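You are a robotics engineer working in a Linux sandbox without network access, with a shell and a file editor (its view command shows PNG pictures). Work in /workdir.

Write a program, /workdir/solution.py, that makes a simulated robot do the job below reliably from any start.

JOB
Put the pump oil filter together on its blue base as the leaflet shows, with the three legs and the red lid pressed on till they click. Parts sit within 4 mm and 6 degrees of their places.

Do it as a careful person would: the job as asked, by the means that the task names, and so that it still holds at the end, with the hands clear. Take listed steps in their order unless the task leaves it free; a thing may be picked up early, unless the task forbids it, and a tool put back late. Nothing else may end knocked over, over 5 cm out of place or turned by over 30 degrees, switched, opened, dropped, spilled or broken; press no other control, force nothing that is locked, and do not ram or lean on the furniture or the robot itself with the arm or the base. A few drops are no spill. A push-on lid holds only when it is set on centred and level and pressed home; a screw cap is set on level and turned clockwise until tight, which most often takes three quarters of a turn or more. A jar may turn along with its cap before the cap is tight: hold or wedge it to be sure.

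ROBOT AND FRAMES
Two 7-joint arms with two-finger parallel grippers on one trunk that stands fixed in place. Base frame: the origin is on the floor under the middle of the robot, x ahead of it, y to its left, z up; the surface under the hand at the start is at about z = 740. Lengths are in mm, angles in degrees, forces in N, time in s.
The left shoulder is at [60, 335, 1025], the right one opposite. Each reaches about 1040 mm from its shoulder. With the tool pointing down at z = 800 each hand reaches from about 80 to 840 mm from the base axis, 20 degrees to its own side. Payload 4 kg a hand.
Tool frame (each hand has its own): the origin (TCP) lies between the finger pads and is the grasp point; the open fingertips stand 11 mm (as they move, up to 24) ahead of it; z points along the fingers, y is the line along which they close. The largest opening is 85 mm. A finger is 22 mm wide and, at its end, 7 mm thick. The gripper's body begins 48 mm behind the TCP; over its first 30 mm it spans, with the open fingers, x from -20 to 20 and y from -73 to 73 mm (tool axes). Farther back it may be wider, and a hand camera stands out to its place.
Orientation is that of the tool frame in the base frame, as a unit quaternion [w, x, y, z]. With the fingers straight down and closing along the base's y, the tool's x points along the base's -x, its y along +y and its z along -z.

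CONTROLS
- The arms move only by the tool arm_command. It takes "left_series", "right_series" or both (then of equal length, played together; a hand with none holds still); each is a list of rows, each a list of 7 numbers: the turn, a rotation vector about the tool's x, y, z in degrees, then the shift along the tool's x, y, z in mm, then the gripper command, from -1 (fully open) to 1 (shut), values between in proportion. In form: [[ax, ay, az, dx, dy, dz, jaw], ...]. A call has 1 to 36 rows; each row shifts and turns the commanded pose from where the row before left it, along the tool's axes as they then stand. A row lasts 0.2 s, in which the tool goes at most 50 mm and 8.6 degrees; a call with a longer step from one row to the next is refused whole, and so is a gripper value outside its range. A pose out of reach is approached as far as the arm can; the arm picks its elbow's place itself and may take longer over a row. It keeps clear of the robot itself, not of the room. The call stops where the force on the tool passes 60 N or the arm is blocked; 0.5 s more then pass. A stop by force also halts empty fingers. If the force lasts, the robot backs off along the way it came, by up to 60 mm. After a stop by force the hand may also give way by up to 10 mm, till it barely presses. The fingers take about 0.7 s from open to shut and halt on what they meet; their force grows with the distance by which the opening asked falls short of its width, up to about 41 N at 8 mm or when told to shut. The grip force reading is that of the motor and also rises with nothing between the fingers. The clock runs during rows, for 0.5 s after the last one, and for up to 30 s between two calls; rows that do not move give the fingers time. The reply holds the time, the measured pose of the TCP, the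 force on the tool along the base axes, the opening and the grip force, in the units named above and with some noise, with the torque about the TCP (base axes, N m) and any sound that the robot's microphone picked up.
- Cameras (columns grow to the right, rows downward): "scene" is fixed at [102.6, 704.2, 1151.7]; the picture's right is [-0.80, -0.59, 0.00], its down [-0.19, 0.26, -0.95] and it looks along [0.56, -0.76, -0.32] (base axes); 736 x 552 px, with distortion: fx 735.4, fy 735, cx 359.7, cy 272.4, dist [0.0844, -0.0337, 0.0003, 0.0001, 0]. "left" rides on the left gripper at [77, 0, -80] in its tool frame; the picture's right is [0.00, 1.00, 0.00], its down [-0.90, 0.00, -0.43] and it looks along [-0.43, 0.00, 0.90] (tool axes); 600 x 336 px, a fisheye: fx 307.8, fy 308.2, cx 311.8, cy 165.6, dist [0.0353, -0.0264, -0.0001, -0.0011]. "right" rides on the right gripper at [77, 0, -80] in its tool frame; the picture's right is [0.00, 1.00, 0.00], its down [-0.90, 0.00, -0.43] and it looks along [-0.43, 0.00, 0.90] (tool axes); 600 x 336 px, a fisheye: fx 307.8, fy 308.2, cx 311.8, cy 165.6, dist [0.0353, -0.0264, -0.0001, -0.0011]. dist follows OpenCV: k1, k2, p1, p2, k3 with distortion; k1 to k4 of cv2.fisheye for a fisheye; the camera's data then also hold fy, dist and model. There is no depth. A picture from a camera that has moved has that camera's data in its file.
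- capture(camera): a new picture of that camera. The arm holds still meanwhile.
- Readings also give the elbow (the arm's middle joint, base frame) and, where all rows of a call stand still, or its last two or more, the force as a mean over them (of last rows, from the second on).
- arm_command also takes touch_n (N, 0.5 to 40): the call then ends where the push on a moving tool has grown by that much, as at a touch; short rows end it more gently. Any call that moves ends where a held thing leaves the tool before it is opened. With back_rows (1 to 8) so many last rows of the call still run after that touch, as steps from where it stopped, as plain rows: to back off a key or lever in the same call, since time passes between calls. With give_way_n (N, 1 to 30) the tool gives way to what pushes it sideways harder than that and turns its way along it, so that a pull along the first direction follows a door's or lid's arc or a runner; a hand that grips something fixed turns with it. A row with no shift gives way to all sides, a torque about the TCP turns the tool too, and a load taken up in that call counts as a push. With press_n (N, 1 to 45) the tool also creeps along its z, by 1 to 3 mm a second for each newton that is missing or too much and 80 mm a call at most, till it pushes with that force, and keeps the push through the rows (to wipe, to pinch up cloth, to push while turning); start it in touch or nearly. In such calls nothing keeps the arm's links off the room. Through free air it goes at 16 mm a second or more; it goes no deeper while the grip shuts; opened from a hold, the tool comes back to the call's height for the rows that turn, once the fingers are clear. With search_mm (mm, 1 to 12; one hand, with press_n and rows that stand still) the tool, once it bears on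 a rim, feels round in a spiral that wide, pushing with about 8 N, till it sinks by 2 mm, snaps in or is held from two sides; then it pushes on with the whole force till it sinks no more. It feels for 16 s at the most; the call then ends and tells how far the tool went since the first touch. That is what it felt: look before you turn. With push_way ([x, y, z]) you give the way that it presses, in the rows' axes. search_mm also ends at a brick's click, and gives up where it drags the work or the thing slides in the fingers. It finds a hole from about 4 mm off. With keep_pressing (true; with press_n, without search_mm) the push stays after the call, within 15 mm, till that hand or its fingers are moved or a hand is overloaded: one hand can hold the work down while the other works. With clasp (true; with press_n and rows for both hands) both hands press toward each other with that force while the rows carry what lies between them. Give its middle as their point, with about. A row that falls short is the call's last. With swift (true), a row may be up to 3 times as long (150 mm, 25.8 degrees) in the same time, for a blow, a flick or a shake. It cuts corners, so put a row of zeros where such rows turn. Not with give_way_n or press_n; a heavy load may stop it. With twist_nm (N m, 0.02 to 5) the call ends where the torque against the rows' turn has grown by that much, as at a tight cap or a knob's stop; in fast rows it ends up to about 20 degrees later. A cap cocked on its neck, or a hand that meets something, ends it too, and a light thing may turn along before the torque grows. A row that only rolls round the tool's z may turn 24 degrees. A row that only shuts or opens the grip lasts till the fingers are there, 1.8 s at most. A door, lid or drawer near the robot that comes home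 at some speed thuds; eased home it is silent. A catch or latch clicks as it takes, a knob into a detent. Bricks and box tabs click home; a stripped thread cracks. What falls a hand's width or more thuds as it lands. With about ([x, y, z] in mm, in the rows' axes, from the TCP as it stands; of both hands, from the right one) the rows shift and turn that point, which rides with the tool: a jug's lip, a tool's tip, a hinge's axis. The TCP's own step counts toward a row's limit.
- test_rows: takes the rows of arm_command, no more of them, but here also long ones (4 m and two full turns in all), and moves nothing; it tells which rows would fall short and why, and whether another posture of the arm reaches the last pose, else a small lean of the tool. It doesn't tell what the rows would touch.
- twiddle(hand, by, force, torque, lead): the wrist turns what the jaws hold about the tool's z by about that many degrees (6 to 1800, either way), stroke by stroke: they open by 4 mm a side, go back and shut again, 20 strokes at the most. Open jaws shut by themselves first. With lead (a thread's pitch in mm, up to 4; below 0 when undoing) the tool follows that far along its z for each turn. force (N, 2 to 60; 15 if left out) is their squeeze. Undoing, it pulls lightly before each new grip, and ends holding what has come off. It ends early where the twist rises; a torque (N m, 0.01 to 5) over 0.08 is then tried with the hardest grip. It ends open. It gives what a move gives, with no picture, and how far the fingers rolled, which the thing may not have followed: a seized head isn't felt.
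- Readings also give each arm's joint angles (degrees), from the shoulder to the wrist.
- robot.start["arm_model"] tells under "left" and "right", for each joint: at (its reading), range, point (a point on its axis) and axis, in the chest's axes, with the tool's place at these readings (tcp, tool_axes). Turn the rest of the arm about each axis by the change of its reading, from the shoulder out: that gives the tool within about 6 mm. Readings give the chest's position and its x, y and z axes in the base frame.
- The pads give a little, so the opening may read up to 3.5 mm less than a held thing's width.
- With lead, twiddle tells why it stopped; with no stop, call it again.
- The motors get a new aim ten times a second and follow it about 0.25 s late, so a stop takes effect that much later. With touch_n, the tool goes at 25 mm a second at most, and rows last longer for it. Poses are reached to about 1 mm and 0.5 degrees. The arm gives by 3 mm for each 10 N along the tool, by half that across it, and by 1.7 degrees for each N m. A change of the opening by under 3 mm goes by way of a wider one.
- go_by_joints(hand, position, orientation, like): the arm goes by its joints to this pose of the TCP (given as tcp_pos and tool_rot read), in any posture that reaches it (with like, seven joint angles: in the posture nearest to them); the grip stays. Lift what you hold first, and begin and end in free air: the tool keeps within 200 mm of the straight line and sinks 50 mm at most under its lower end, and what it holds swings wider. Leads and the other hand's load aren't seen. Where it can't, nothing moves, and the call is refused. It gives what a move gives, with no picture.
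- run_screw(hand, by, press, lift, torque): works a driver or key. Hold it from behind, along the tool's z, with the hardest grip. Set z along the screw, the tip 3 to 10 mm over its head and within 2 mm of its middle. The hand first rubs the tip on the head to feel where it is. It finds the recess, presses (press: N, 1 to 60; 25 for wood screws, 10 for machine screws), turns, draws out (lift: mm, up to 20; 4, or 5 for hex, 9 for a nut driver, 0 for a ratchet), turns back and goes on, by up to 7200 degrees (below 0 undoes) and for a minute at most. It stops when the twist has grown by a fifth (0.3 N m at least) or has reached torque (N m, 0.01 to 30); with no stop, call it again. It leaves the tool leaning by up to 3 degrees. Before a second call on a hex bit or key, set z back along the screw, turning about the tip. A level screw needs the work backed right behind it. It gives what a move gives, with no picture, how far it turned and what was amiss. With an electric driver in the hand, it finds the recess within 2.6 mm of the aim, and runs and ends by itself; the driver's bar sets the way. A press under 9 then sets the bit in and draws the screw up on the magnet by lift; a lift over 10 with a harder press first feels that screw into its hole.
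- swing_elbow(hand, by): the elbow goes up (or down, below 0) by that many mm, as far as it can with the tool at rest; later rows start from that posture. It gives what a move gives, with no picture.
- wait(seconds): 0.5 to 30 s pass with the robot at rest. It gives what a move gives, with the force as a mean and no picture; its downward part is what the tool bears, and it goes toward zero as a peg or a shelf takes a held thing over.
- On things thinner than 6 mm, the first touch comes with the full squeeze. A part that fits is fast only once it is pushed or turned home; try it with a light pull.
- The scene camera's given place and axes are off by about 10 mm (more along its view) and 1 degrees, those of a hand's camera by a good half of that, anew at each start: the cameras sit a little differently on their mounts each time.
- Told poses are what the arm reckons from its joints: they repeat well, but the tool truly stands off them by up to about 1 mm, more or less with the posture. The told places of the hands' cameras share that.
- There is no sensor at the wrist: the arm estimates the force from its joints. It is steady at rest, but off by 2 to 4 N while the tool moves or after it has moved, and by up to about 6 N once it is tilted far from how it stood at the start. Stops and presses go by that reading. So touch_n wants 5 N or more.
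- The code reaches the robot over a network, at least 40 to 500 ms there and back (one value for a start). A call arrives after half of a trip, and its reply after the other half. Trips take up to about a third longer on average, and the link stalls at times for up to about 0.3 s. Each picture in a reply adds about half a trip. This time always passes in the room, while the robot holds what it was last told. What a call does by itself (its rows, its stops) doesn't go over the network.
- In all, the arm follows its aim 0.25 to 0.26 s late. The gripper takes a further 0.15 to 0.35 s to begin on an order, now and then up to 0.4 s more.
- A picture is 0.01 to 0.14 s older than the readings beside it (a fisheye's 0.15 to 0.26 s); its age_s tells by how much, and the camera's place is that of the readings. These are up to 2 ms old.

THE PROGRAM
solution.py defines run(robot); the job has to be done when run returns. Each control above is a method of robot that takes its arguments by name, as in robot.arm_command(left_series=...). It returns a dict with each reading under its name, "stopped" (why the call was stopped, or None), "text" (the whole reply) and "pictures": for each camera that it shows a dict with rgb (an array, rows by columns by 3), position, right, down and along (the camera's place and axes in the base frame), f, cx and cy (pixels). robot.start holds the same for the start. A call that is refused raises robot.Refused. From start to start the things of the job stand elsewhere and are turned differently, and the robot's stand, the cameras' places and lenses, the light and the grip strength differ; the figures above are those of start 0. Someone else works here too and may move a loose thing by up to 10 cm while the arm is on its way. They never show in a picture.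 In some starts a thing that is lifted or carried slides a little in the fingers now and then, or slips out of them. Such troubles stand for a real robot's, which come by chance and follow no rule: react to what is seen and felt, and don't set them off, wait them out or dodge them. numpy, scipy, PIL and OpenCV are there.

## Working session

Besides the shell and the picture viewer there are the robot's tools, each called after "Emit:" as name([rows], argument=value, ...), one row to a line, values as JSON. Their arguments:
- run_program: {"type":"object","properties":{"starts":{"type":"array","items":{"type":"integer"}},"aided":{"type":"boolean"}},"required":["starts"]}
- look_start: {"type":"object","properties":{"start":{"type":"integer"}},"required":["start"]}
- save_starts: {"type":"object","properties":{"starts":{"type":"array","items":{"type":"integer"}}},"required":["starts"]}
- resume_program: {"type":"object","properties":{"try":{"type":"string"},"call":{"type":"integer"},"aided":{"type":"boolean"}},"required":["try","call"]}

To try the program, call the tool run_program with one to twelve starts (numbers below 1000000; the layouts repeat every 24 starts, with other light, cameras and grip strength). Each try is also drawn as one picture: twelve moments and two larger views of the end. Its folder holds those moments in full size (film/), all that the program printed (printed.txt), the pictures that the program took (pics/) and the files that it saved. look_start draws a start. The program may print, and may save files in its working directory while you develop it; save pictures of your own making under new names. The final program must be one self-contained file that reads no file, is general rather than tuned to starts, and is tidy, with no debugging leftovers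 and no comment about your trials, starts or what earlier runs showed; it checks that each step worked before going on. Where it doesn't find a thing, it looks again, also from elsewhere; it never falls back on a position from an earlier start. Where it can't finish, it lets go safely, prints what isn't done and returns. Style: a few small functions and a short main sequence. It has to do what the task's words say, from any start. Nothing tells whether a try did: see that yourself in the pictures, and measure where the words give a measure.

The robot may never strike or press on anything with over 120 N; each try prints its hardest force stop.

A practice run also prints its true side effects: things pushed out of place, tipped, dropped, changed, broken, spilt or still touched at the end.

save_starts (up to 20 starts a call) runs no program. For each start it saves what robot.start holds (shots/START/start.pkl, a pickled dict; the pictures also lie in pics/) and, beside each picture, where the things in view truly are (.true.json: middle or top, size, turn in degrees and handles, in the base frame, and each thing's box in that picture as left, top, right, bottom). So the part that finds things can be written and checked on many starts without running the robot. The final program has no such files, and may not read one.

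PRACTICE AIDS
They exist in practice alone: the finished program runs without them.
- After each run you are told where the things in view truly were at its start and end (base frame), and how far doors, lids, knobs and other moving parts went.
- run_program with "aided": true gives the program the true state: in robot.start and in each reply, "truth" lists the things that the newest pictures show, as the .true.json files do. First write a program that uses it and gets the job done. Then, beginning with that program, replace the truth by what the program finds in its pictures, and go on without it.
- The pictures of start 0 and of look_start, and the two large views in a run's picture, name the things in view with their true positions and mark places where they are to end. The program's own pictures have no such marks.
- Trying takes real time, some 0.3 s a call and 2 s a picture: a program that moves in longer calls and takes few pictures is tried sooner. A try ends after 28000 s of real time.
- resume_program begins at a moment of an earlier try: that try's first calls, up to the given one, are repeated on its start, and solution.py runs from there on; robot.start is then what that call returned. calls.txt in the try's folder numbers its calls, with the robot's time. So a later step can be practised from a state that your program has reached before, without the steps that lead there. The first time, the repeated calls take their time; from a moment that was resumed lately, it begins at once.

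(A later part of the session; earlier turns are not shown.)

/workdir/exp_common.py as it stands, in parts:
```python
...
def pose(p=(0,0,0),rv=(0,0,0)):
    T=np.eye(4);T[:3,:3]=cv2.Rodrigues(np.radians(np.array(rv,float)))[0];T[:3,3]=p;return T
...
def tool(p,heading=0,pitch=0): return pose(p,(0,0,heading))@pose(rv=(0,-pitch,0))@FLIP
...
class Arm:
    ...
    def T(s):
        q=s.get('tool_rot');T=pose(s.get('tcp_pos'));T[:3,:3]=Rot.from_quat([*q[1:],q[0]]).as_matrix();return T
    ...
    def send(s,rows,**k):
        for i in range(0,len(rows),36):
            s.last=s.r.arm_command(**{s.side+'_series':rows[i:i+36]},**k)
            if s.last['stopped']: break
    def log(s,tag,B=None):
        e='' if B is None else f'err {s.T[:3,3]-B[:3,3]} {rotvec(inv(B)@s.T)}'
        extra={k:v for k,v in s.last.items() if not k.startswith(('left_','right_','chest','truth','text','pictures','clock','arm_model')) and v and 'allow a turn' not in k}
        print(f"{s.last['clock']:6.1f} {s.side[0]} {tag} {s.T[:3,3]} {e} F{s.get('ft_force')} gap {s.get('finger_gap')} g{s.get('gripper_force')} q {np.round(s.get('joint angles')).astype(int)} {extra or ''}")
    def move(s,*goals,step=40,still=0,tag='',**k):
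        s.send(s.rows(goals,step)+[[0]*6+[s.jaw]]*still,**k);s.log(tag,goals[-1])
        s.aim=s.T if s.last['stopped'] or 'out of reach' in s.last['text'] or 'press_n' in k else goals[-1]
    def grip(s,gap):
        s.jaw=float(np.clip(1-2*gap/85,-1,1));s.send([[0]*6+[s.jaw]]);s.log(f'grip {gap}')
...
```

View /workdir/tmp/a.png

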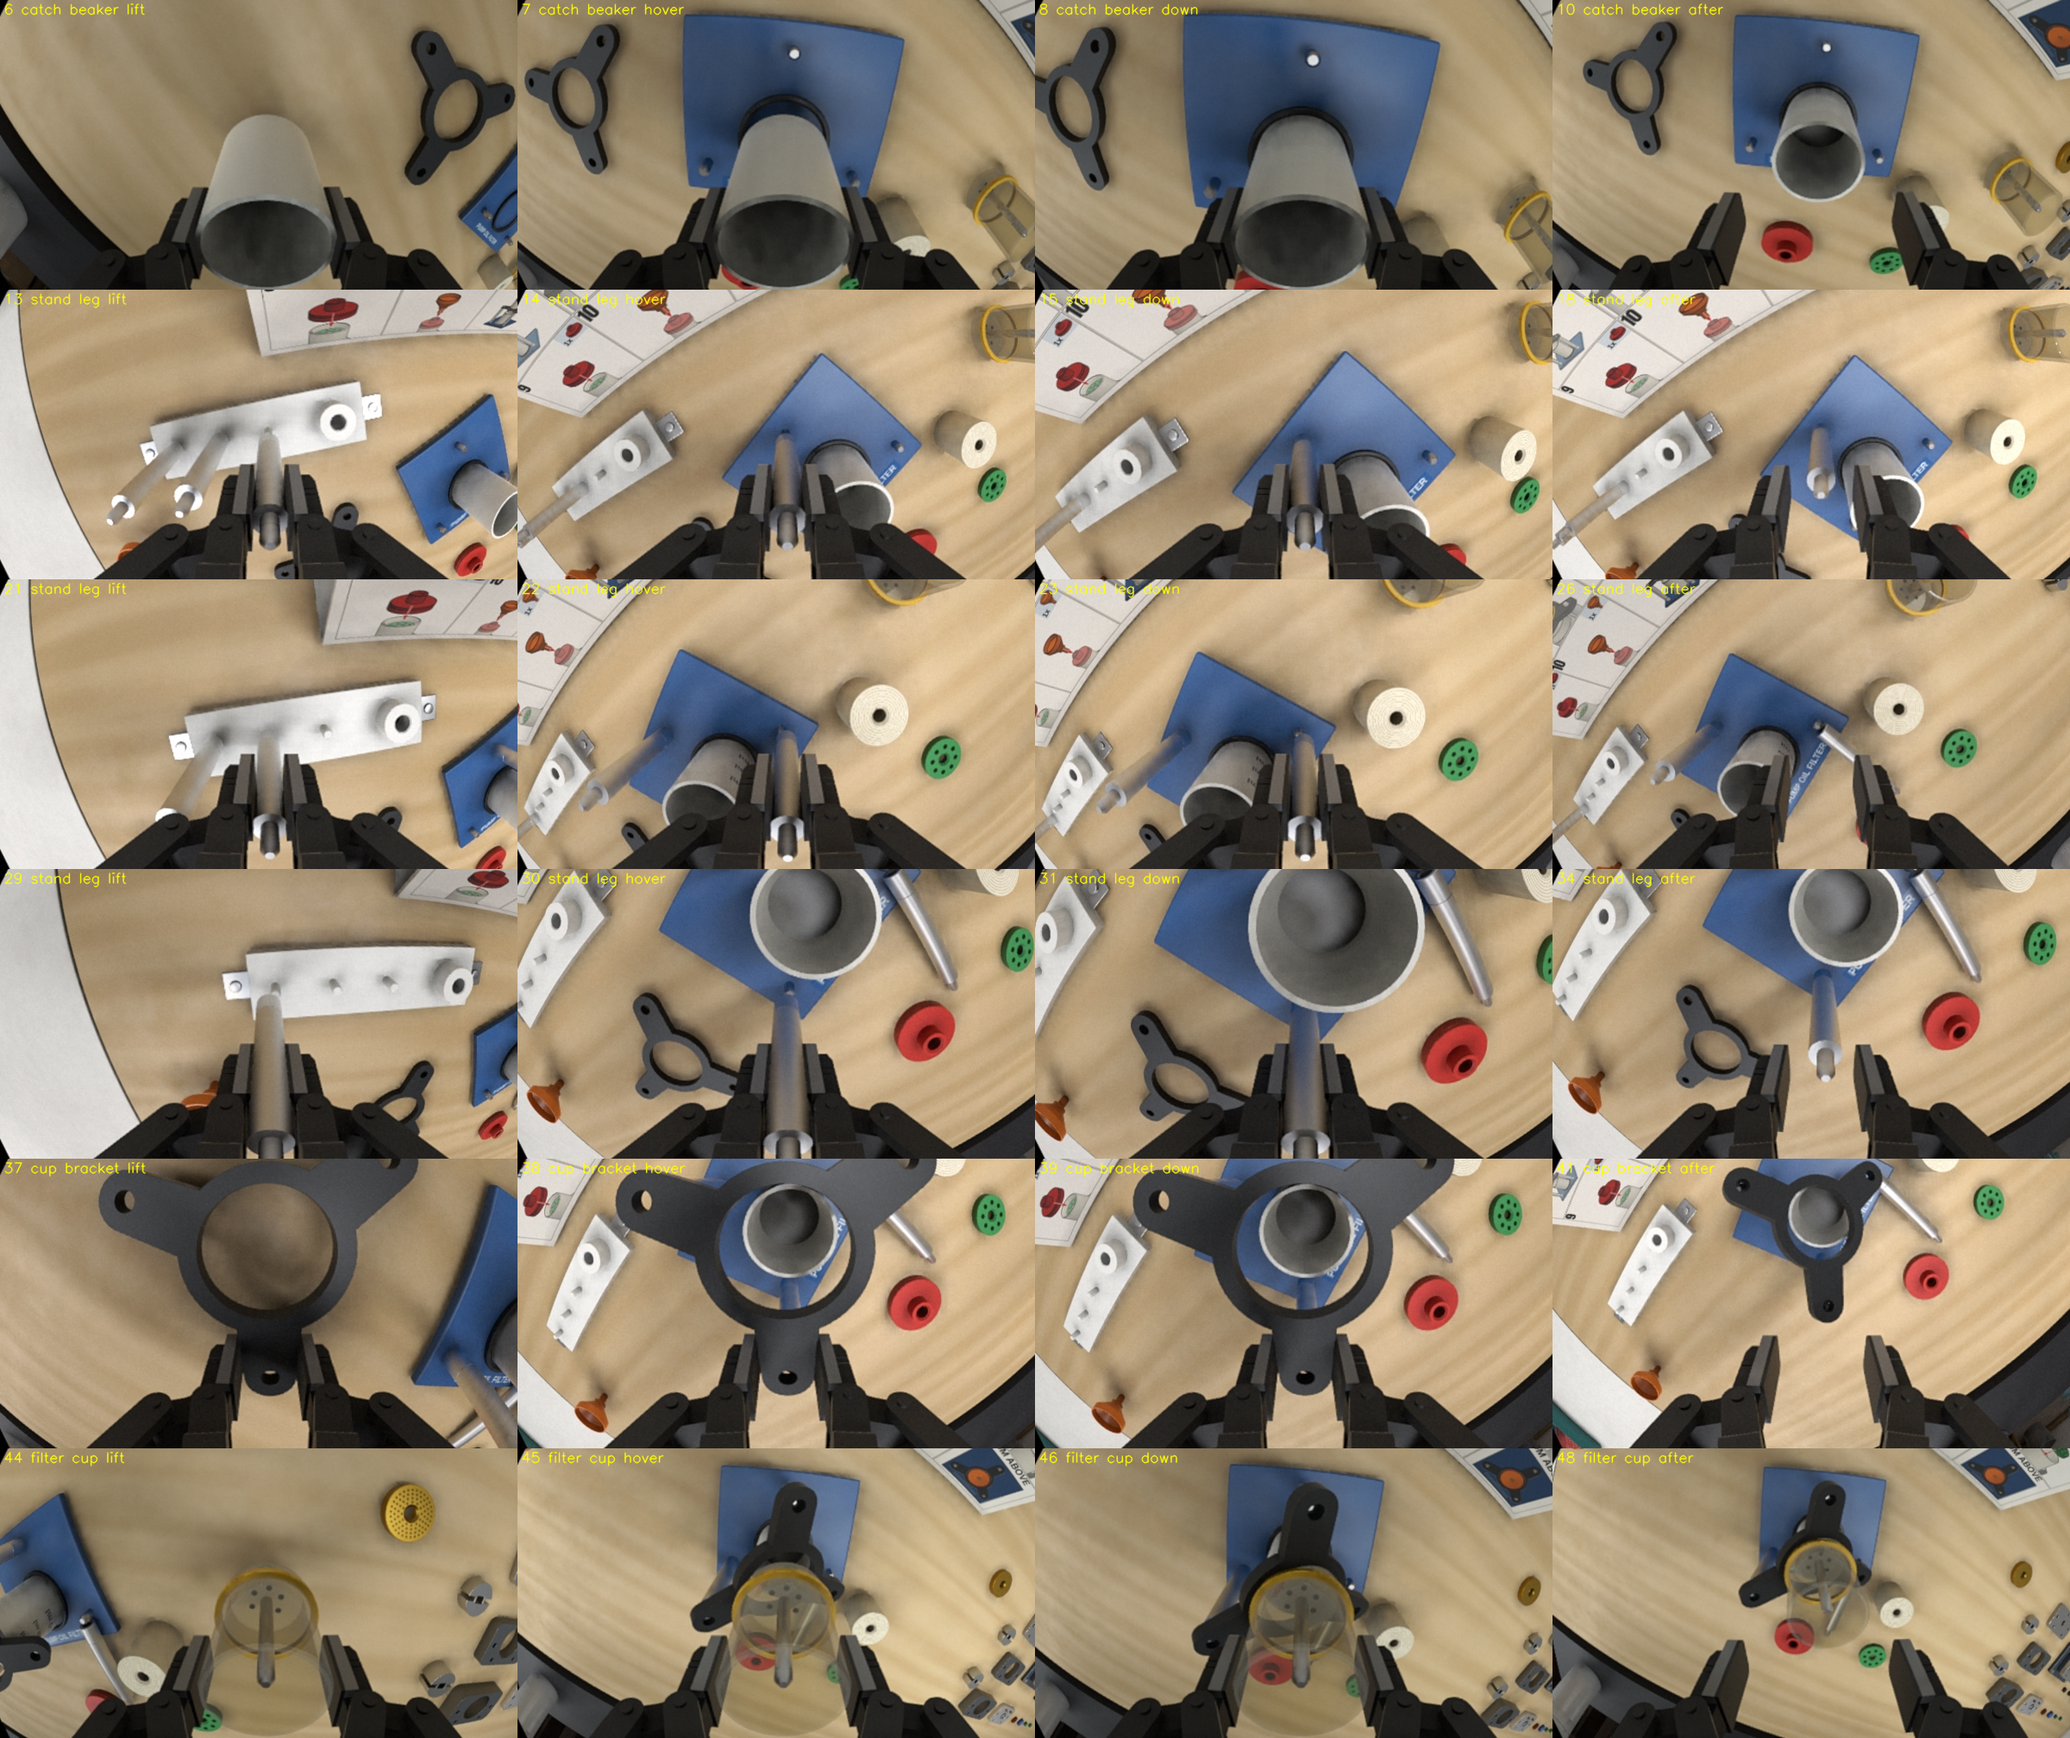

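```bash
cd /workdir; grep -o "'heard'.*" runs/006_start1/printed.txt; grep "l down" runs/006_start1/printed.txt | head -1; sed -n 1,400p runs/006_start1/printed.txt | grep -A12 "== filter lid" | cut -c1-200
cat exp_common.py > solution.py; cat >> solution.py <<'EOF'
UP=lambda d: pose((0,0,d))
def run(robot):
    R=Arm(robot,'right')
    R.move(tool((450,-330,1050),0,0));R.grip(0)
    for pt in (0,15):
      for mode in ('touch30','press','pressway','search','plain'):
        print('==',mode,pt)
        R.aim=R.T;R.move(tool((500,-350,790),0,pt),still=2)
        R.aim=R.T;R.move(tool((500,-350,790),0,pt),still=2)
        R.move(tool((500,-350,750),0,pt),step=3,touch_n=30 if mode=='touch30' else 7)
        way=list(R.aim[:3,:3].T@[0,0,-1])
        if mode=='press': R.send([[0]*6+[1]]*8,press_n=30);R.log('press')
        if mode=='pressway': R.send([[0]*6+[1]]*8,press_n=30,push_way=way);R.log('press')
        if mode=='search': R.send([[0]*6+[1]]*4,press_n=15,push_way=way,search_mm=3);R.log('press');print(R.last['text'][-500:])
        if mode=='plain': R.move(UP(-8)@R.aim,step=2,still=2)
        R.send([[0]*6+[1]]*3);R.log('still')
        R.aim=R.T;R.move(UP(40)@R.aim,step=20,still=2,tag='up')
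    R.move(tool((450,-330,1050),0,0))
EOF
```

```text
'heard': 'snap', 'stopped in row 13 (left hand)': "the force on the tool changed by as much as was asked; the commanded pose now lies on the row's line, as far along as the tool got"}
'heard': 'snap', 'stopped in row 13 (left hand)': "the force on the tool changed by as much as was asked; the commanded pose now lies on the row's line, as far along as the tool got"}
'heard': 'thud'}
'heard': 'thud'}
  76.9 l down [673.2  -8.7 851.1] err [0.16 0.51 7.1 ] [ 0.03 -0.03 -0.34] F[-2.8, 4.1, 0.6] gap 15.9 g42.4 q [26 57 -7 53  7 61 -3] {'stopped': "stopped in row 13 (left hand): the force on the tool changed by as much as was asked; the commanded pose now lies on the row's line, as far along as the tool got", 'heard': 'snap', 'stopped in row 13 (left hand)': "the force on the tool changed by as much as was asked; the commanded pose now lies on the row's line, as far along as the tool got"}
== filter lid right
 288.7 r pre [465.1 -71.8 828.8] err [ 2.1  1.2 -1.7] [-0.02  0.47  0.04] F[0.5, 0.5, -0.9] gap 81.9 g0.0 q [ 21  39 -18  97  16  46 -13] 
   TRUTH filter lid [([463.0, -73.0, 754.0], 95.0, 0)]
 291.4 r at [465.8 -71.8 759.7] err [ 2.8  1.2 -0.8] [-0.05  0.58  0.04] F[-3.1, -0.5, 1.5] gap 82.5 g0.6 q [ 23  46 -15  99  18  37 -15] 
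 294.0 r grip 0 [465.9 -71.5 759.3]  F[-0.6, -1.1, 2.6] gap 59.7 g43.0 q [ 23  46 -15  99  18  37 -15] 
 295.9 r lift [465.4 -72.1 794.2] err [ 2.4  0.9 -1.3] [-0.35  0.37 -0.33] F[-0.1, -2.0, -0.3] gap 59.7 g42.9 q [ 22  42 -16  98  17  41 -14] 
   TRUTH filter lid [([463.0, -74.0, 789.0], 95.0, 0)]
 299.6 r hover [616.9 -31.4 964.7] err [1.34 1.03 0.2 ] [-0.25  0.53 -0.25] F[-1.2, 0.0, -1.2] gap 59.7 g42.8 q [ 23  50 -16  46  12  85  -5] 
   TRUTH filter lid [([614.0, -33.0, 959.0], 90.0, 0)]
   TRUTH filter base [([629.0, -27.0, 753.0], -68.0, 0)]
 302.9 r down [617.6 -31.  938.7] err [2.04 1.43 2.2 ] [-0.36  0.5  -0.25] F[-0.1, -0.1, 1.7] gap 59.7 g42.3 q [ 22  50 -16  49  12  81  -6] 
   TRUTH filter lid [([615.0, -33.0, 933.0], 90.0, 0)]
 305.9 r press [620.8 -31.9 934. ]  F[-5.8, -5.9, 32.8] gap 60.0 g42.7 q [ 23  50 -15  51  14  79  -6] 
```

Emit:
run_program(starts=[1], aided=false)

```text
start 1: the program ran to its end; ended at 152 s after 61 calls; force stops 0; side effects: none; picture: runs/007_start1/film.png
truly, at the start (base frame, mm): filter base middle [629.0, -27.0, 753.0], turned -68.0 degrees; catch beaker middle [415.0, 213.0, 779.0], turned 2.0 degrees; cup bracket middle [559.0, 163.0, 744.0], turned 8.0 degrees; filter cup middle [661.0, -250.0, 783.0], turned 178.0 degrees; brass strainer middle [733.0, -348.0, 745.0], turned -47.0 degrees; paper cartridge middle [587.0, -162.0, 766.0], turned 3.0 degrees; spreader disc middle [487.0, -201.0, 745.0], turned -75.0 degrees; oil funnel middle [625.0, 349.0, 768.0], turned -149.0 degrees; stand leg middle [731.0, 280.0, 813.0], turned 90.0 degrees; stand leg middle [731.0, 235.0, 813.0], turned 90.0 degrees; stand leg middle [731.0, 190.0, 813.0], turned 90.0 degrees; filter lid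 middle [463.0, -73.0, 754.0], turned 95.0 degrees
truly, at the end (base frame, mm): filter base middle [629.0, -27.0, 753.0], turned -68.0 degrees; catch beaker middle [415.0, 213.0, 779.0], turned 2.0 degrees; cup bracket middle [559.0, 163.0, 744.0], turned 8.0 degrees; filter cup middle [661.0, -250.0, 783.0], turned 178.0 degrees; brass strainer middle [733.0, -348.0, 745.0], turned -47.0 degrees; paper cartridge middle [587.0, -162.0, 766.0], turned 3.0 degrees; spreader disc middle [487.0, -201.0, 745.0], turned -75.0 degrees; oil funnel middle [625.0, 349.0, 768.0], turned -149.0 degrees; stand leg middle [731.0, 280.0, 813.0], turned 90.0 degrees; stand leg middle [731.0, 235.0, 813.0], turned 90.0 degrees; stand leg middle [731.0, 190.0, 813.0], turned 90.0 degrees; filter lid middle [463.0, -73.0, 754.0], turned 95.0 degrees; tall rotor middle [576.0, -450.0, 752.0], turned -90.0 degrees; tall stator middle [526.0, -550.0, 752.0], turned -90.0 degrees; short rotor middle [676.0, -450.0, 748.0], turned -90.0 degrees; short stator middle [626.0, -550.0, 748.0], turned -90.0 degrees
tool changed by as much as was asked; the commanded pose now lies on the row's line, as far along as the tool got", 'stopped in row 11 (right hand)': "the force on the tool changed by as much as was asked; the commanded pose now lies on the row's line, as far along as the tool got"}
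 135.5 r press [ 499.5 -346.8  765.7]  F[-5.6, -3.1, 7.8] gap 0.0 g30.5 q [ -3  37  -1 123   6   6  -5] {'the right tool went since the first touch': [-1.3, 3.1, -0.1]}
5]
right_ft_force: [-5.6, -3.1, 7.8]
right_mean force: [-0.16, -1.41, 7.38]
right_ft_torque: [-0.1, -0.02, -0.14]
right_finger_gap: 0.0
right_gripper_force: 30.5
right_joint angles: [-3.3, 37.2, -1.2, 122.6, 6.5, 5.9, -5.3]
right_elbow: [313.0, -349.9, 1360.1]
right joints allow a turn about the tool's z of: [250.0, -250.0]
the right tool went since the first touch: [-1.3, 3.1, -0.1]
chest position: [-0.2, 0.1, 1024.8]
chest axes: [[1.0, 0.0, 0.0003], [0.0, 1.0, -0.0001], [-0.0003, 0.0001, 1.0]]
 137.0 r still [ 499.5 -346.8  765.7]  F[-6.0, -3.1, 7.8] gap 0.0 g30.9 q [ -3  37  -1 122   6   6  -5] 
 138.6 r up [ 501.1 -345.6  802.4] err [ 1.6  1.2 -3.3] [ 0.48  0.7  -0.98] F[-0.9, -0.9, -0.1] gap 0.0 g31.0 q [ -5  32  -4 122   7  12  -4] 
== plain 15
 140.0 r  [ 500.  -349.7  789.6] err [ 0.   0.3 -0.4] [-0.03 -0.07  0.23] F[0.8, 0.0, -0.6] gap 0.0 g30.6 q [ -6  34  -3 122   7   9  -4] 
 141.4 r  [ 500.1 -350.1  789.9] err [ 0.1 -0.1 -0.1] [ 0.03 -0.07 -0.23] F[-1.0, -1.6, -1.2] gap 0.0 g31.2 q [ -6  34  -4 122   7   9  -3] 
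 144.4 r  [ 500.9 -350.5  766.1] err [ 0.9 -0.5 16.1] [ 0.03 -0.07 -0.23] F[1.0, -1.3, -0.8] gap 0.0 g30.8 q [ -5  37  -3 123   7   5  -4] {'stopped': "stopped in row 11 (right hand): the force on the tool changed by as much as was asked; the commanded pose now lies on the row's line, as far along as the tool got", 'stopped in row 11 (right hand)': "the force on the tool changed by as much as was asked; the commanded pose now lies on the row's line, as far along as the tool got"}
 146.5 r  [ 500.8 -350.5  766. ] err [-0.1  0.   7.9] [-0.11  0.13 -0.02] F[-3.3, -0.4, 16.5] gap 0.0 g31.2 q [ -5  37  -2 123   7   5  -4] 
 147.9 r still [ 500.8 -350.5  766. ]  F[-3.3, -0.5, 16.3] gap 0.0 g30.8 q [ -5  37  -2 123   7   5  -4] 
 149.6 r up [ 500.6 -350.4  797.7] err [-0.2  0.1 -8.3] [ 0.11 -0.13  0.02] F[1.9, 0.1, -1.0] gap 0.0 g31.0 q [ -6  33  -4 122   7  11  -3] 
 152.0 r  [ 449.5 -330.7 1042.3] err [-0.5 -0.7 -7.7] [ 0.34  0.11 -0.11] F[-2.0, 1.8, -0.2] gap 0.0 g31.4 q [-7 12 -8 94  2 74 -1]
```

```bash
cd /workdir; ls; ls runs; cat runs/007_start1/printed.txt | cut -c1-400
```

```text
exp_common.py
m1.py
m2.py
pics
runs
sheet.py
shots
solution.py
start0
tmp
vis0.py
003_start0
004_start0
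005_start1
006_start1
007_start1
   5.5 r  [ 450.1 -330.2 1049.1] err [ 0.1 -0.2 -0.9] [ 0.11 -0.23 -0.  ] F[-1.3, 0.1, -0.8] gap 85.2 g0.0 q [ -8  12 -10  92   2  76  -2] 
   7.5 r grip 0 [ 450.1 -330.2 1049.1]  F[-1.1, 0.7, -1.3] gap 0.0 g30.8 q [ -8  12 -10  92   2  76  -2] 
== touch30 0
  10.2 r  [ 501.2 -350.9  790.4] err [ 1.2 -0.9  0.4] [-0.23  0.34 -0.11] F[-2.1, 1.1, 2.1] gap 0.0 g31.0 q [ -8  38  -7 107   8  35  -5] 
  11.6 r  [ 500.1 -350.1  790. ] err [ 0.1 -0.1  0. ] [ 0.11 -0.11  0.46] F[-0.8, 0.1, 0.2] gap 0.0 g30.9 q [ -8  38  -7 106   8  36  -5] 
  15.5 r  [ 499.6 -349.1  763.9] err [-0.4  0.9 13.9] [ 0.11 -0.23  0.46] F[-3.1, -0.2, 2.9] gap 0.0 g31.5 q [ -7  42  -7 107   8  32  -5] {'stopped': "stopped in row 14 (right hand): the force on the tool changed by as much as was asked; the commanded pose now lies on the row's line, as far along as the tool got", 'stopped in row 14 (right hand)': "the force on the tool changed by as much as was 
  16.9 r still [ 500.  -349.5  763.9]  F[-1.7, 0.7, 2.0] gap 0.0 g31.0 q [ -7  42  -7 107   8  32  -5] 
  18.6 r up [ 499.9 -349.5  803.5] err [-0.1  0.  -0.4] [-0.  0. -0.] F[0.2, -0.7, -2.3] gap 0.0 g31.0 q [ -8  37  -8 106   7  38  -4] 
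== press 0
  20.0 r  [ 499.7 -350.6  790.1] err [-0.3 -0.6  0.1] [ 0.11 -0.11 -0.  ] F[-1.0, -0.4, -0.1] gap 0.0 g30.4 q [ -8  38  -7 106   8  36  -4] 
  21.4 r  [ 500.3 -349.7  790. ] err [0.3 0.3 0. ] [ 0.11 -0.11 -0.  ] F[-1.2, -1.9, -0.1] gap 0.0 g30.7 q [ -8  38  -7 106   8  36  -4] 
  24.6 r  [ 499.9 -349.3  763.9] err [-0.1  0.7 13.9] [-0.23  0.23  0.  ] F[-2.6, -1.5, 0.8] gap 0.0 g30.6 q [ -7  41  -6 108   8  31  -5] {'stopped': "stopped in row 12 (right hand): the force on the tool changed by as much as was asked; the commanded pose now lies on the row's line, as far along as the tool got", 'stopped in row 12 (right hand)': "the force on the tool changed by as much as was 
  27.1 r press [ 500.2 -349.4  763.8]  F[-8.9, -1.9, 31.3] gap 0.0 g30.8 q [ -7  42  -6 107   8  32  -5] 
  28.5 r still [ 500.2 -349.4  763.8]  F[-8.8, -1.9, 31.3] gap 0.0 g31.5 q [ -7  42  -6 107   8  32  -5] 
  30.2 r up [ 500.3 -349.7  789.2] err [  0.1  -0.3 -14.6] [0.   0.11 0.  ] F[-0.7, -0.8, -0.1] gap 0.0 g30.7 q [ -7  38  -7 107   8  35  -4] 
== pressway 0
  31.7 r  [ 500.5 -349.9  790. ] err [0.5 0.1 0. ] [ 0.11 -0.23 -0.  ] F[-0.9, -0.9, -1.5] gap 0.0 g30.8 q [ -8  38  -7 106   8  36  -4] 
  33.2 r  [ 499.9 -350.6  790.1] err [-0.1 -0.6  0.1] [ 0.11 -0.23 -0.  ] F[-1.0, -2.3, -2.0] gap 0.0 g30.7 q [ -8  38  -7 106   8  36  -4] 
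  36.3 r  [ 499.5 -350.2  764.1] err [-0.5 -0.2 14.1] [ 0.11 -0.23 -0.  ] F[-0.9, -1.1, 0.2] gap 0.0 g31.1 q [ -7  42  -6 107   8  32  -4] {'stopped': "stopped in row 12 (right hand): the force on the tool changed by as much as was asked; the commanded pose now lies on the row's line, as far along as the tool got", 'stopped in row 12 (right hand)': "the force on the tool changed by as much as was 
  38.8 r press [ 499.6 -350.2  764. ]  F[-9.8, -0.1, 31.1] gap 0.0 g31.3 q [ -7  42  -6 107   8  32  -4] 
  40.2 r still [ 499.6 -350.2  764. ]  F[-9.7, -0.1, 30.9] gap 0.0 g31.1 q [ -7  42  -6 107   8  32  -4] 
  41.8 r up [ 500.  -350.4  789.4] err [  0.4  -0.2 -14.6] [ 0.11 -0.23  0.  ] F[-0.5, -1.0, 0.3] gap 0.0 g30.8 q [ -8  38  -7 106   7  36  -4] 
== search 0
  43.2 r  [ 499.8 -350.3  789.5] err [-0.2 -0.3 -0.5] [-0.23  0.34  0.  ] F[-1.7, -0.3, -0.2] gap 0.0 g30.7 q [ -7  38  -7 107   8  35  -4] 
  44.7 r  [ 500.2 -349.6  790. ] err [0.2 0.4 0. ] [ 0.11 -0.23 -0.  ] F[0.0, 0.6, -1.1] gap 0.0 g30.9 q [ -8  38  -7 106   7  36  -4] 
  47.9 r  [ 499.8 -349.3  764. ] err [-0.2  0.7 14. ] [ 0.11 -0.23 -0.  ] F[-1.1, -0.6, 0.7] gap 0.0 g31.1 q [ -7  42  -6 107   8  32  -4] {'stopped': "stopped in row 12 (right hand): the force on the tool changed by as much as was asked; the commanded pose now lies on the row's line, as far along as the tool got", 'stopped in row 12 (right hand)': "the force on the tool changed by as much as was 
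  65.3 r press [ 504.2 -349.   764. ]  F[-1.8, 2.7, 7.2] gap 0.0 g31.2 q [ -7  42  -6 106   7  32  -3] {'the right tool went since the first touch': [4.4, 0.1, 0.0]}
0.0, 0.0]
right_ft_force: [-1.8, 2.7, 7.2]
right_mean force: [-0.98, -1.03, 7.2]
right_ft_torque: [0.4, 0.04, 0.0]
right_finger_gap: 0.0
right_gripper_force: 31.2
right_joint angles: [-7.2, 41.8, -6.2, 106.4, 7.0, 32.1, -3.4]
right_elbow: [337.0, -370.1, 1339.2]
right joints allow a turn about the tool's z of: [240.0, -230.0]
the right tool went since the first touch: [4.4, 0.1, 0.0]
chest position: [-0.2, 0.2, 1024.6]
chest axes: [[1.0, 0.0, 0.0001], [0.0, 1.0, -0.0002], [-0.0001, 0.0002, 1.0]]
  66.7 r still [ 504.2 -349.   764. ]  F[-2.1, 2.8, 7.9] gap 0.0 g30.6 q [ -7  42  -6 106   7  32  -3] 
  68.3 r up [ 502.8 -351.3  800.1] err [-1.4 -2.3 -3.9] [-0.46 -0.11  0.  ] F[-1.9, -1.0, -2.5] gap 0.0 g31.5 q [ -8  38  -7 106   7  38  -3] 
== plain 0
  69.7 r  [ 499.6 -350.4  790.5] err [-0.4 -0.4  0.5] [ 0.   -0.11 -0.  ] F[-1.7, 1.4, 0.0] gap 0.0 g31.0 q [ -7  38  -6 106   7  36  -3] 
  71.1 r  [ 500.2 -349.5  789.7] err [ 0.2  0.5 -0.3] [ 0.   -0.11 -0.  ] F[-0.8, -0.1, 0.3] gap 0.0 g31.0 q [ -7  38  -6 106   7  36  -3] 
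  74.2 r  [ 499.6 -350.1  764.1] err [-0.4 -0.1 14.1] [ 0.   -0.23 -0.  ] F[-0.7, -1.1, 1.8] gap 0.0 g31.1 q [ -7  41  -6 107   7  32  -4] {'stopped': "stopped in row 11 (right hand): the force on the tool changed by as much as was asked; the commanded pose now lies on the row's line, as far along as the tool got", 'stopped in row 11 (right hand)': "the force on the tool changed by as much as was 
  76.2 r  [ 499.8 -350.   764. ] err [0.2 0.1 7.9] [0.   0.23 0.  ] F[-4.6, -2.0, 17.6] gap 0.0 g30.6 q [ -7  42  -6 107   7  32  -4] 
  77.7 r still [ 499.8 -350.   764. ]  F[-4.8, -1.8, 17.5] gap 0.0 g30.4 q [ -7  42  -6 107   7  32  -4] 
  79.3 r up [ 500.1 -350.3  796.5] err [ 0.3 -0.3 -7.5] [ 0.    0.11 -0.11] F[1.1, -0.4, -2.3] gap 0.0 g30.7 q [ -7  38  -6 106   7  36  -3] 
== touch30 15
  81.1 r  [ 500.3 -349.6  789.6] err [ 0.3  0.4 -0.4] [0.23 0.06 0.03] F[-0.7, 0.6, 0.7] gap 0.0 g30.8 q [ -7  34  -4 122   8   9  -5] 
  82.5 r  [ 500.2 -349.7  789.4] err [ 0.2  0.3 -0.6] [0.23 0.06 0.03] F[-1.4, 0.1, 0.6] gap 0.0 g30.2 q [ -7  34  -4 122   8   9  -5] 
  86.3 r  [ 500.4 -349.9  765.9] err [ 0.4  0.1 15.9] [-0.21 -0.3  -0.14] F[-0.9, -1.7, -0.1] gap 0.0 g30.7 q [ -5  37  -2 123   8   6  -5] {'stopped': "stopped in row 14 (right hand): the force on the tool changed by as much as was asked; the commanded pose now lies on the row's line, as far along as the tool got", 'stopped in row 14 (right hand)': "the force on the tool changed by as much as was
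  87.7 r still [ 500.3 -349.9  765.9]  F[-0.5, -1.3, -1.0] gap 0.0 g31.0 q [ -5  37  -2 123   8   5  -5] 
  89.3 r up [ 500.2 -350.1  805.4] err [-0.1 -0.2 -0.5] [ 0. -0. -0.] F[-0.3, -1.0, -1.1] gap 0.0 g30.9 q [ -6  32  -4 122   8  12  -5] 
== press 15
  90.7 r  [ 499.6 -349.7  790. ] err [-0.4  0.3  0. ] [ 0.23 -0.05  0.03] F[-0.3, -0.5, -0.6] gap 0.0 g30.8 q [ -7  34  -4 122   8   9  -4] 
  92.1 r  [ 500.5 -350.1  790. ] err [ 0.5 -0.1  0. ] [ 0.23 -0.05  0.03] F[-1.1, -1.1, -1.3] gap 0.0 g31.0 q [ -7  34  -4 122   8   9  -4] 
  95.2 r  [ 501.2 -350.   766. ] err [ 1.2  0.  16. ] [ 0.23 -0.05  0.03] F[0.0, -0.8, -0.2] gap 0.0 g31.1 q [ -6  37  -3 123   8   5  -4] {'stopped': "stopped in row 11 (right hand): the force on the tool changed by as much as was asked; the commanded pose now lies on the row's line, as far along as the tool got", 'stopped in row 11 (right hand)': "the force on the tool changed by as much as was 
  97.6 r press [ 501.2 -349.9  765.9]  F[-12.3, -0.3, 27.3] gap 0.0 g30.9 q [ -5  37  -2 123   8   5  -5] 
  99.0 r still [ 501.2 -349.9  765.9]  F[-12.5, -0.2, 27.3] gap 0.0 g30.6 q [ -5  37  -2 123   8   5  -5] 
 100.7 r up [ 503.9 -350.5  793.4] err [  2.7  -0.6 -12.5] [ 0. -0.  0.] F[1.0, -1.4, -2.4] gap 0.0 g31.4 q [ -6  33  -4 121   8  10  -4] 
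== pressway 15
 102.1 r  [ 500.4 -349.6  789.9] err [ 0.4  0.4 -0.1] [-0.1  -0.07 -0.13] F[-0.2, -0.8, 1.2] gap 0.0 g30.8 q [ -6  34  -4 122   8   9  -4] 
 103.5 r  [ 499.8 -350.6  790.3] err [-0.2 -0.6  0.3] [0.23 0.17 0.03] F[0.9, 0.0, 0.3] gap 0.0 g30.6 q [ -7  34  -4 122   8   9  -4] 
 106.5 r  [ 500.6 -349.8  766. ] err [ 0.6  0.2 16. ] [0.23 0.17 0.03] F[0.0, -0.4, 0.4] gap 0.0 g31.0 q [ -6  37  -3 123   8   5  -4] {'stopped': "stopped in row 11 (right hand): the force on the tool changed by as much as was asked; the commanded pose now lies on the row's line, as far along as the tool got", 'stopped in row 11 (right hand)': "the force on the tool changed by as much as was aske
 109.0 r press [ 500.7 -349.9  765.8]  F[-8.1, -1.1, 29.6] gap 0.0 g30.7 q [ -6  37  -3 123   8   4  -4] 
 110.5 r still [ 500.7 -349.9  765.8]  F[-8.0, -1.3, 29.4] gap 0.0 g31.2 q [ -6  37  -3 123   8   4  -4] 
 112.2 r up [ 499.9 -350.1  791.7] err [ -0.8  -0.2 -14.1] [ 0.11 -0.11  0.02] F[0.1, 1.0, 0.2] gap 0.0 g30.9 q [ -7  33  -4 122   8   9  -4] 
== search 15
 113.6 r  [ 500.2 -349.9  789.6] err [ 0.2  0.1 -0.4] [-0.21  0.06 -0.14] F[-0.1, -1.4, -2.0] gap 0.0 g30.7 q [ -6  34  -4 122   8   9  -4] 
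 115.0 r  [ 500.6 -350.   790.9] err [0.6 0.  0.9] [-0.17  0.06  0.44] F[0.1, -2.5, -1.2] gap 0.0 g31.0 q [ -6  34  -3 122   8  10  -5] 
 118.1 r  [ 500.9 -350.   766. ] err [ 0.9  0.  16. ] [-0.17 -0.07  0.44] F[0.9, -1.6, 0.3] gap 0.0 g30.9 q [ -5  37  -2 123   8   5  -5] {'stopped': "stopped in row 11 (right hand): the force on the tool changed by as much as was asked; the commanded pose now lies on the row's line, as far along as the tool got", 'stopped in row 11 (right hand)': "the force on the tool changed by as much as was a
 135.5 r press [ 499.5 -346.8  765.7]  F[-5.6, -3.1, 7.8] gap 0.0 g30.5 q [ -3  37  -1 123   6   6  -5] {'the right tool went since the first touch': [-1.3, 3.1, -0.1]}
5]
right_ft_force: [-5.6, -3.1, 7.8]
right_mean force: [-0.16, -1.41, 7.38]
right_ft_torque: [-0.1, -0.02, -0.14]
right_finger_gap: 0.0
right_gripper_force: 30.5
right_joint angles: [-3.3, 37.2, -1.2, 122.6, 6.5, 5.9, -5.3]
right_elbow: [313.0, -349.9, 1360.1]
right joints allow a turn about the tool's z of: [250.0, -250.0]
the right tool went since the first touch: [-1.3, 3.1, -0.1]
chest position: [-0.2, 0.1, 1024.8]
chest axes: [[1.0, 0.0, 0.0003], [0.0, 1.0, -0.0001], [-0.0003, 0.0001, 1.0]]
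 137.0 r still [ 499.5 -346.8  765.7]  F[-6.0, -3.1, 7.8] gap 0.0 g30.9 q [ -3  37  -1 122   6   6  -5] 
 138.6 r up [ 501.1 -345.6  802.4] err [ 1.6  1.2 -3.3] [ 0.48  0.7  -0.98] F[-0.9, -0.9, -0.1] gap 0.0 g31.0 q [ -5  32  -4 122   7  12  -4] 
== plain 15
 140.0 r  [ 500.  -349.7  789.6] err [ 0.   0.3 -0.4] [-0.03 -0.07  0.23] F[0.8, 0.0, -0.6] gap 0.0 g30.6 q [ -6  34  -3 122   7   9  -4] 
 141.4 r  [ 500.1 -350.1  789.9] err [ 0.1 -0.1 -0.1] [ 0.03 -0.07 -0.23] F[-1.0, -1.6, -1.2] gap 0.0 g31.2 q [ -6  34  -4 122   7   9  -3] 
 144.4 r  [ 500.9 -350.5  766.1] err [ 0.9 -0.5 16.1] [ 0.03 -0.07 -0.23] F[1.0, -1.3, -0.8] gap 0.0 g30.8 q [ -5  37  -3 123   7   5  -4] {'stopped': "stopped in row 11 (right hand): the force on the tool changed by as much as was asked; the commanded pose now lies on the row's line, as far along as the tool got", 'stopped in row 11 (right hand)': "the force on the tool changed by as much as was 
 146.5 r  [ 500.8 -350.5  766. ] err [-0.1  0.   7.9] [-0.11  0.13 -0.02] F[-3.3, -0.4, 16.5] gap 0.0 g31.2 q [ -5  37  -2 123   7   5  -4] 
 147.9 r still [ 500.8 -350.5  766. ]  F[-3.3, -0.5, 16.3] gap 0.0 g30.8 q [ -5  37  -2 123   7   5  -4] 
 149.6 r up [ 500.6 -350.4  797.7] err [-0.2  0.1 -8.3] [ 0.11 -0.13  0.02] F[1.9, 0.1, -1.0] gap 0.0 g31.0 q [ -6  33  -4 122   7  11  -3] 
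 152.0 r  [ 449.5 -330.7 1042.3] err [-0.5 -0.7 -7.7] [ 0.34  0.11 -0.11] F[-2.0, 1.8, -0.2] gap 0.0 g31.4 q [-7 12 -8 94  2 74 -1] 
```

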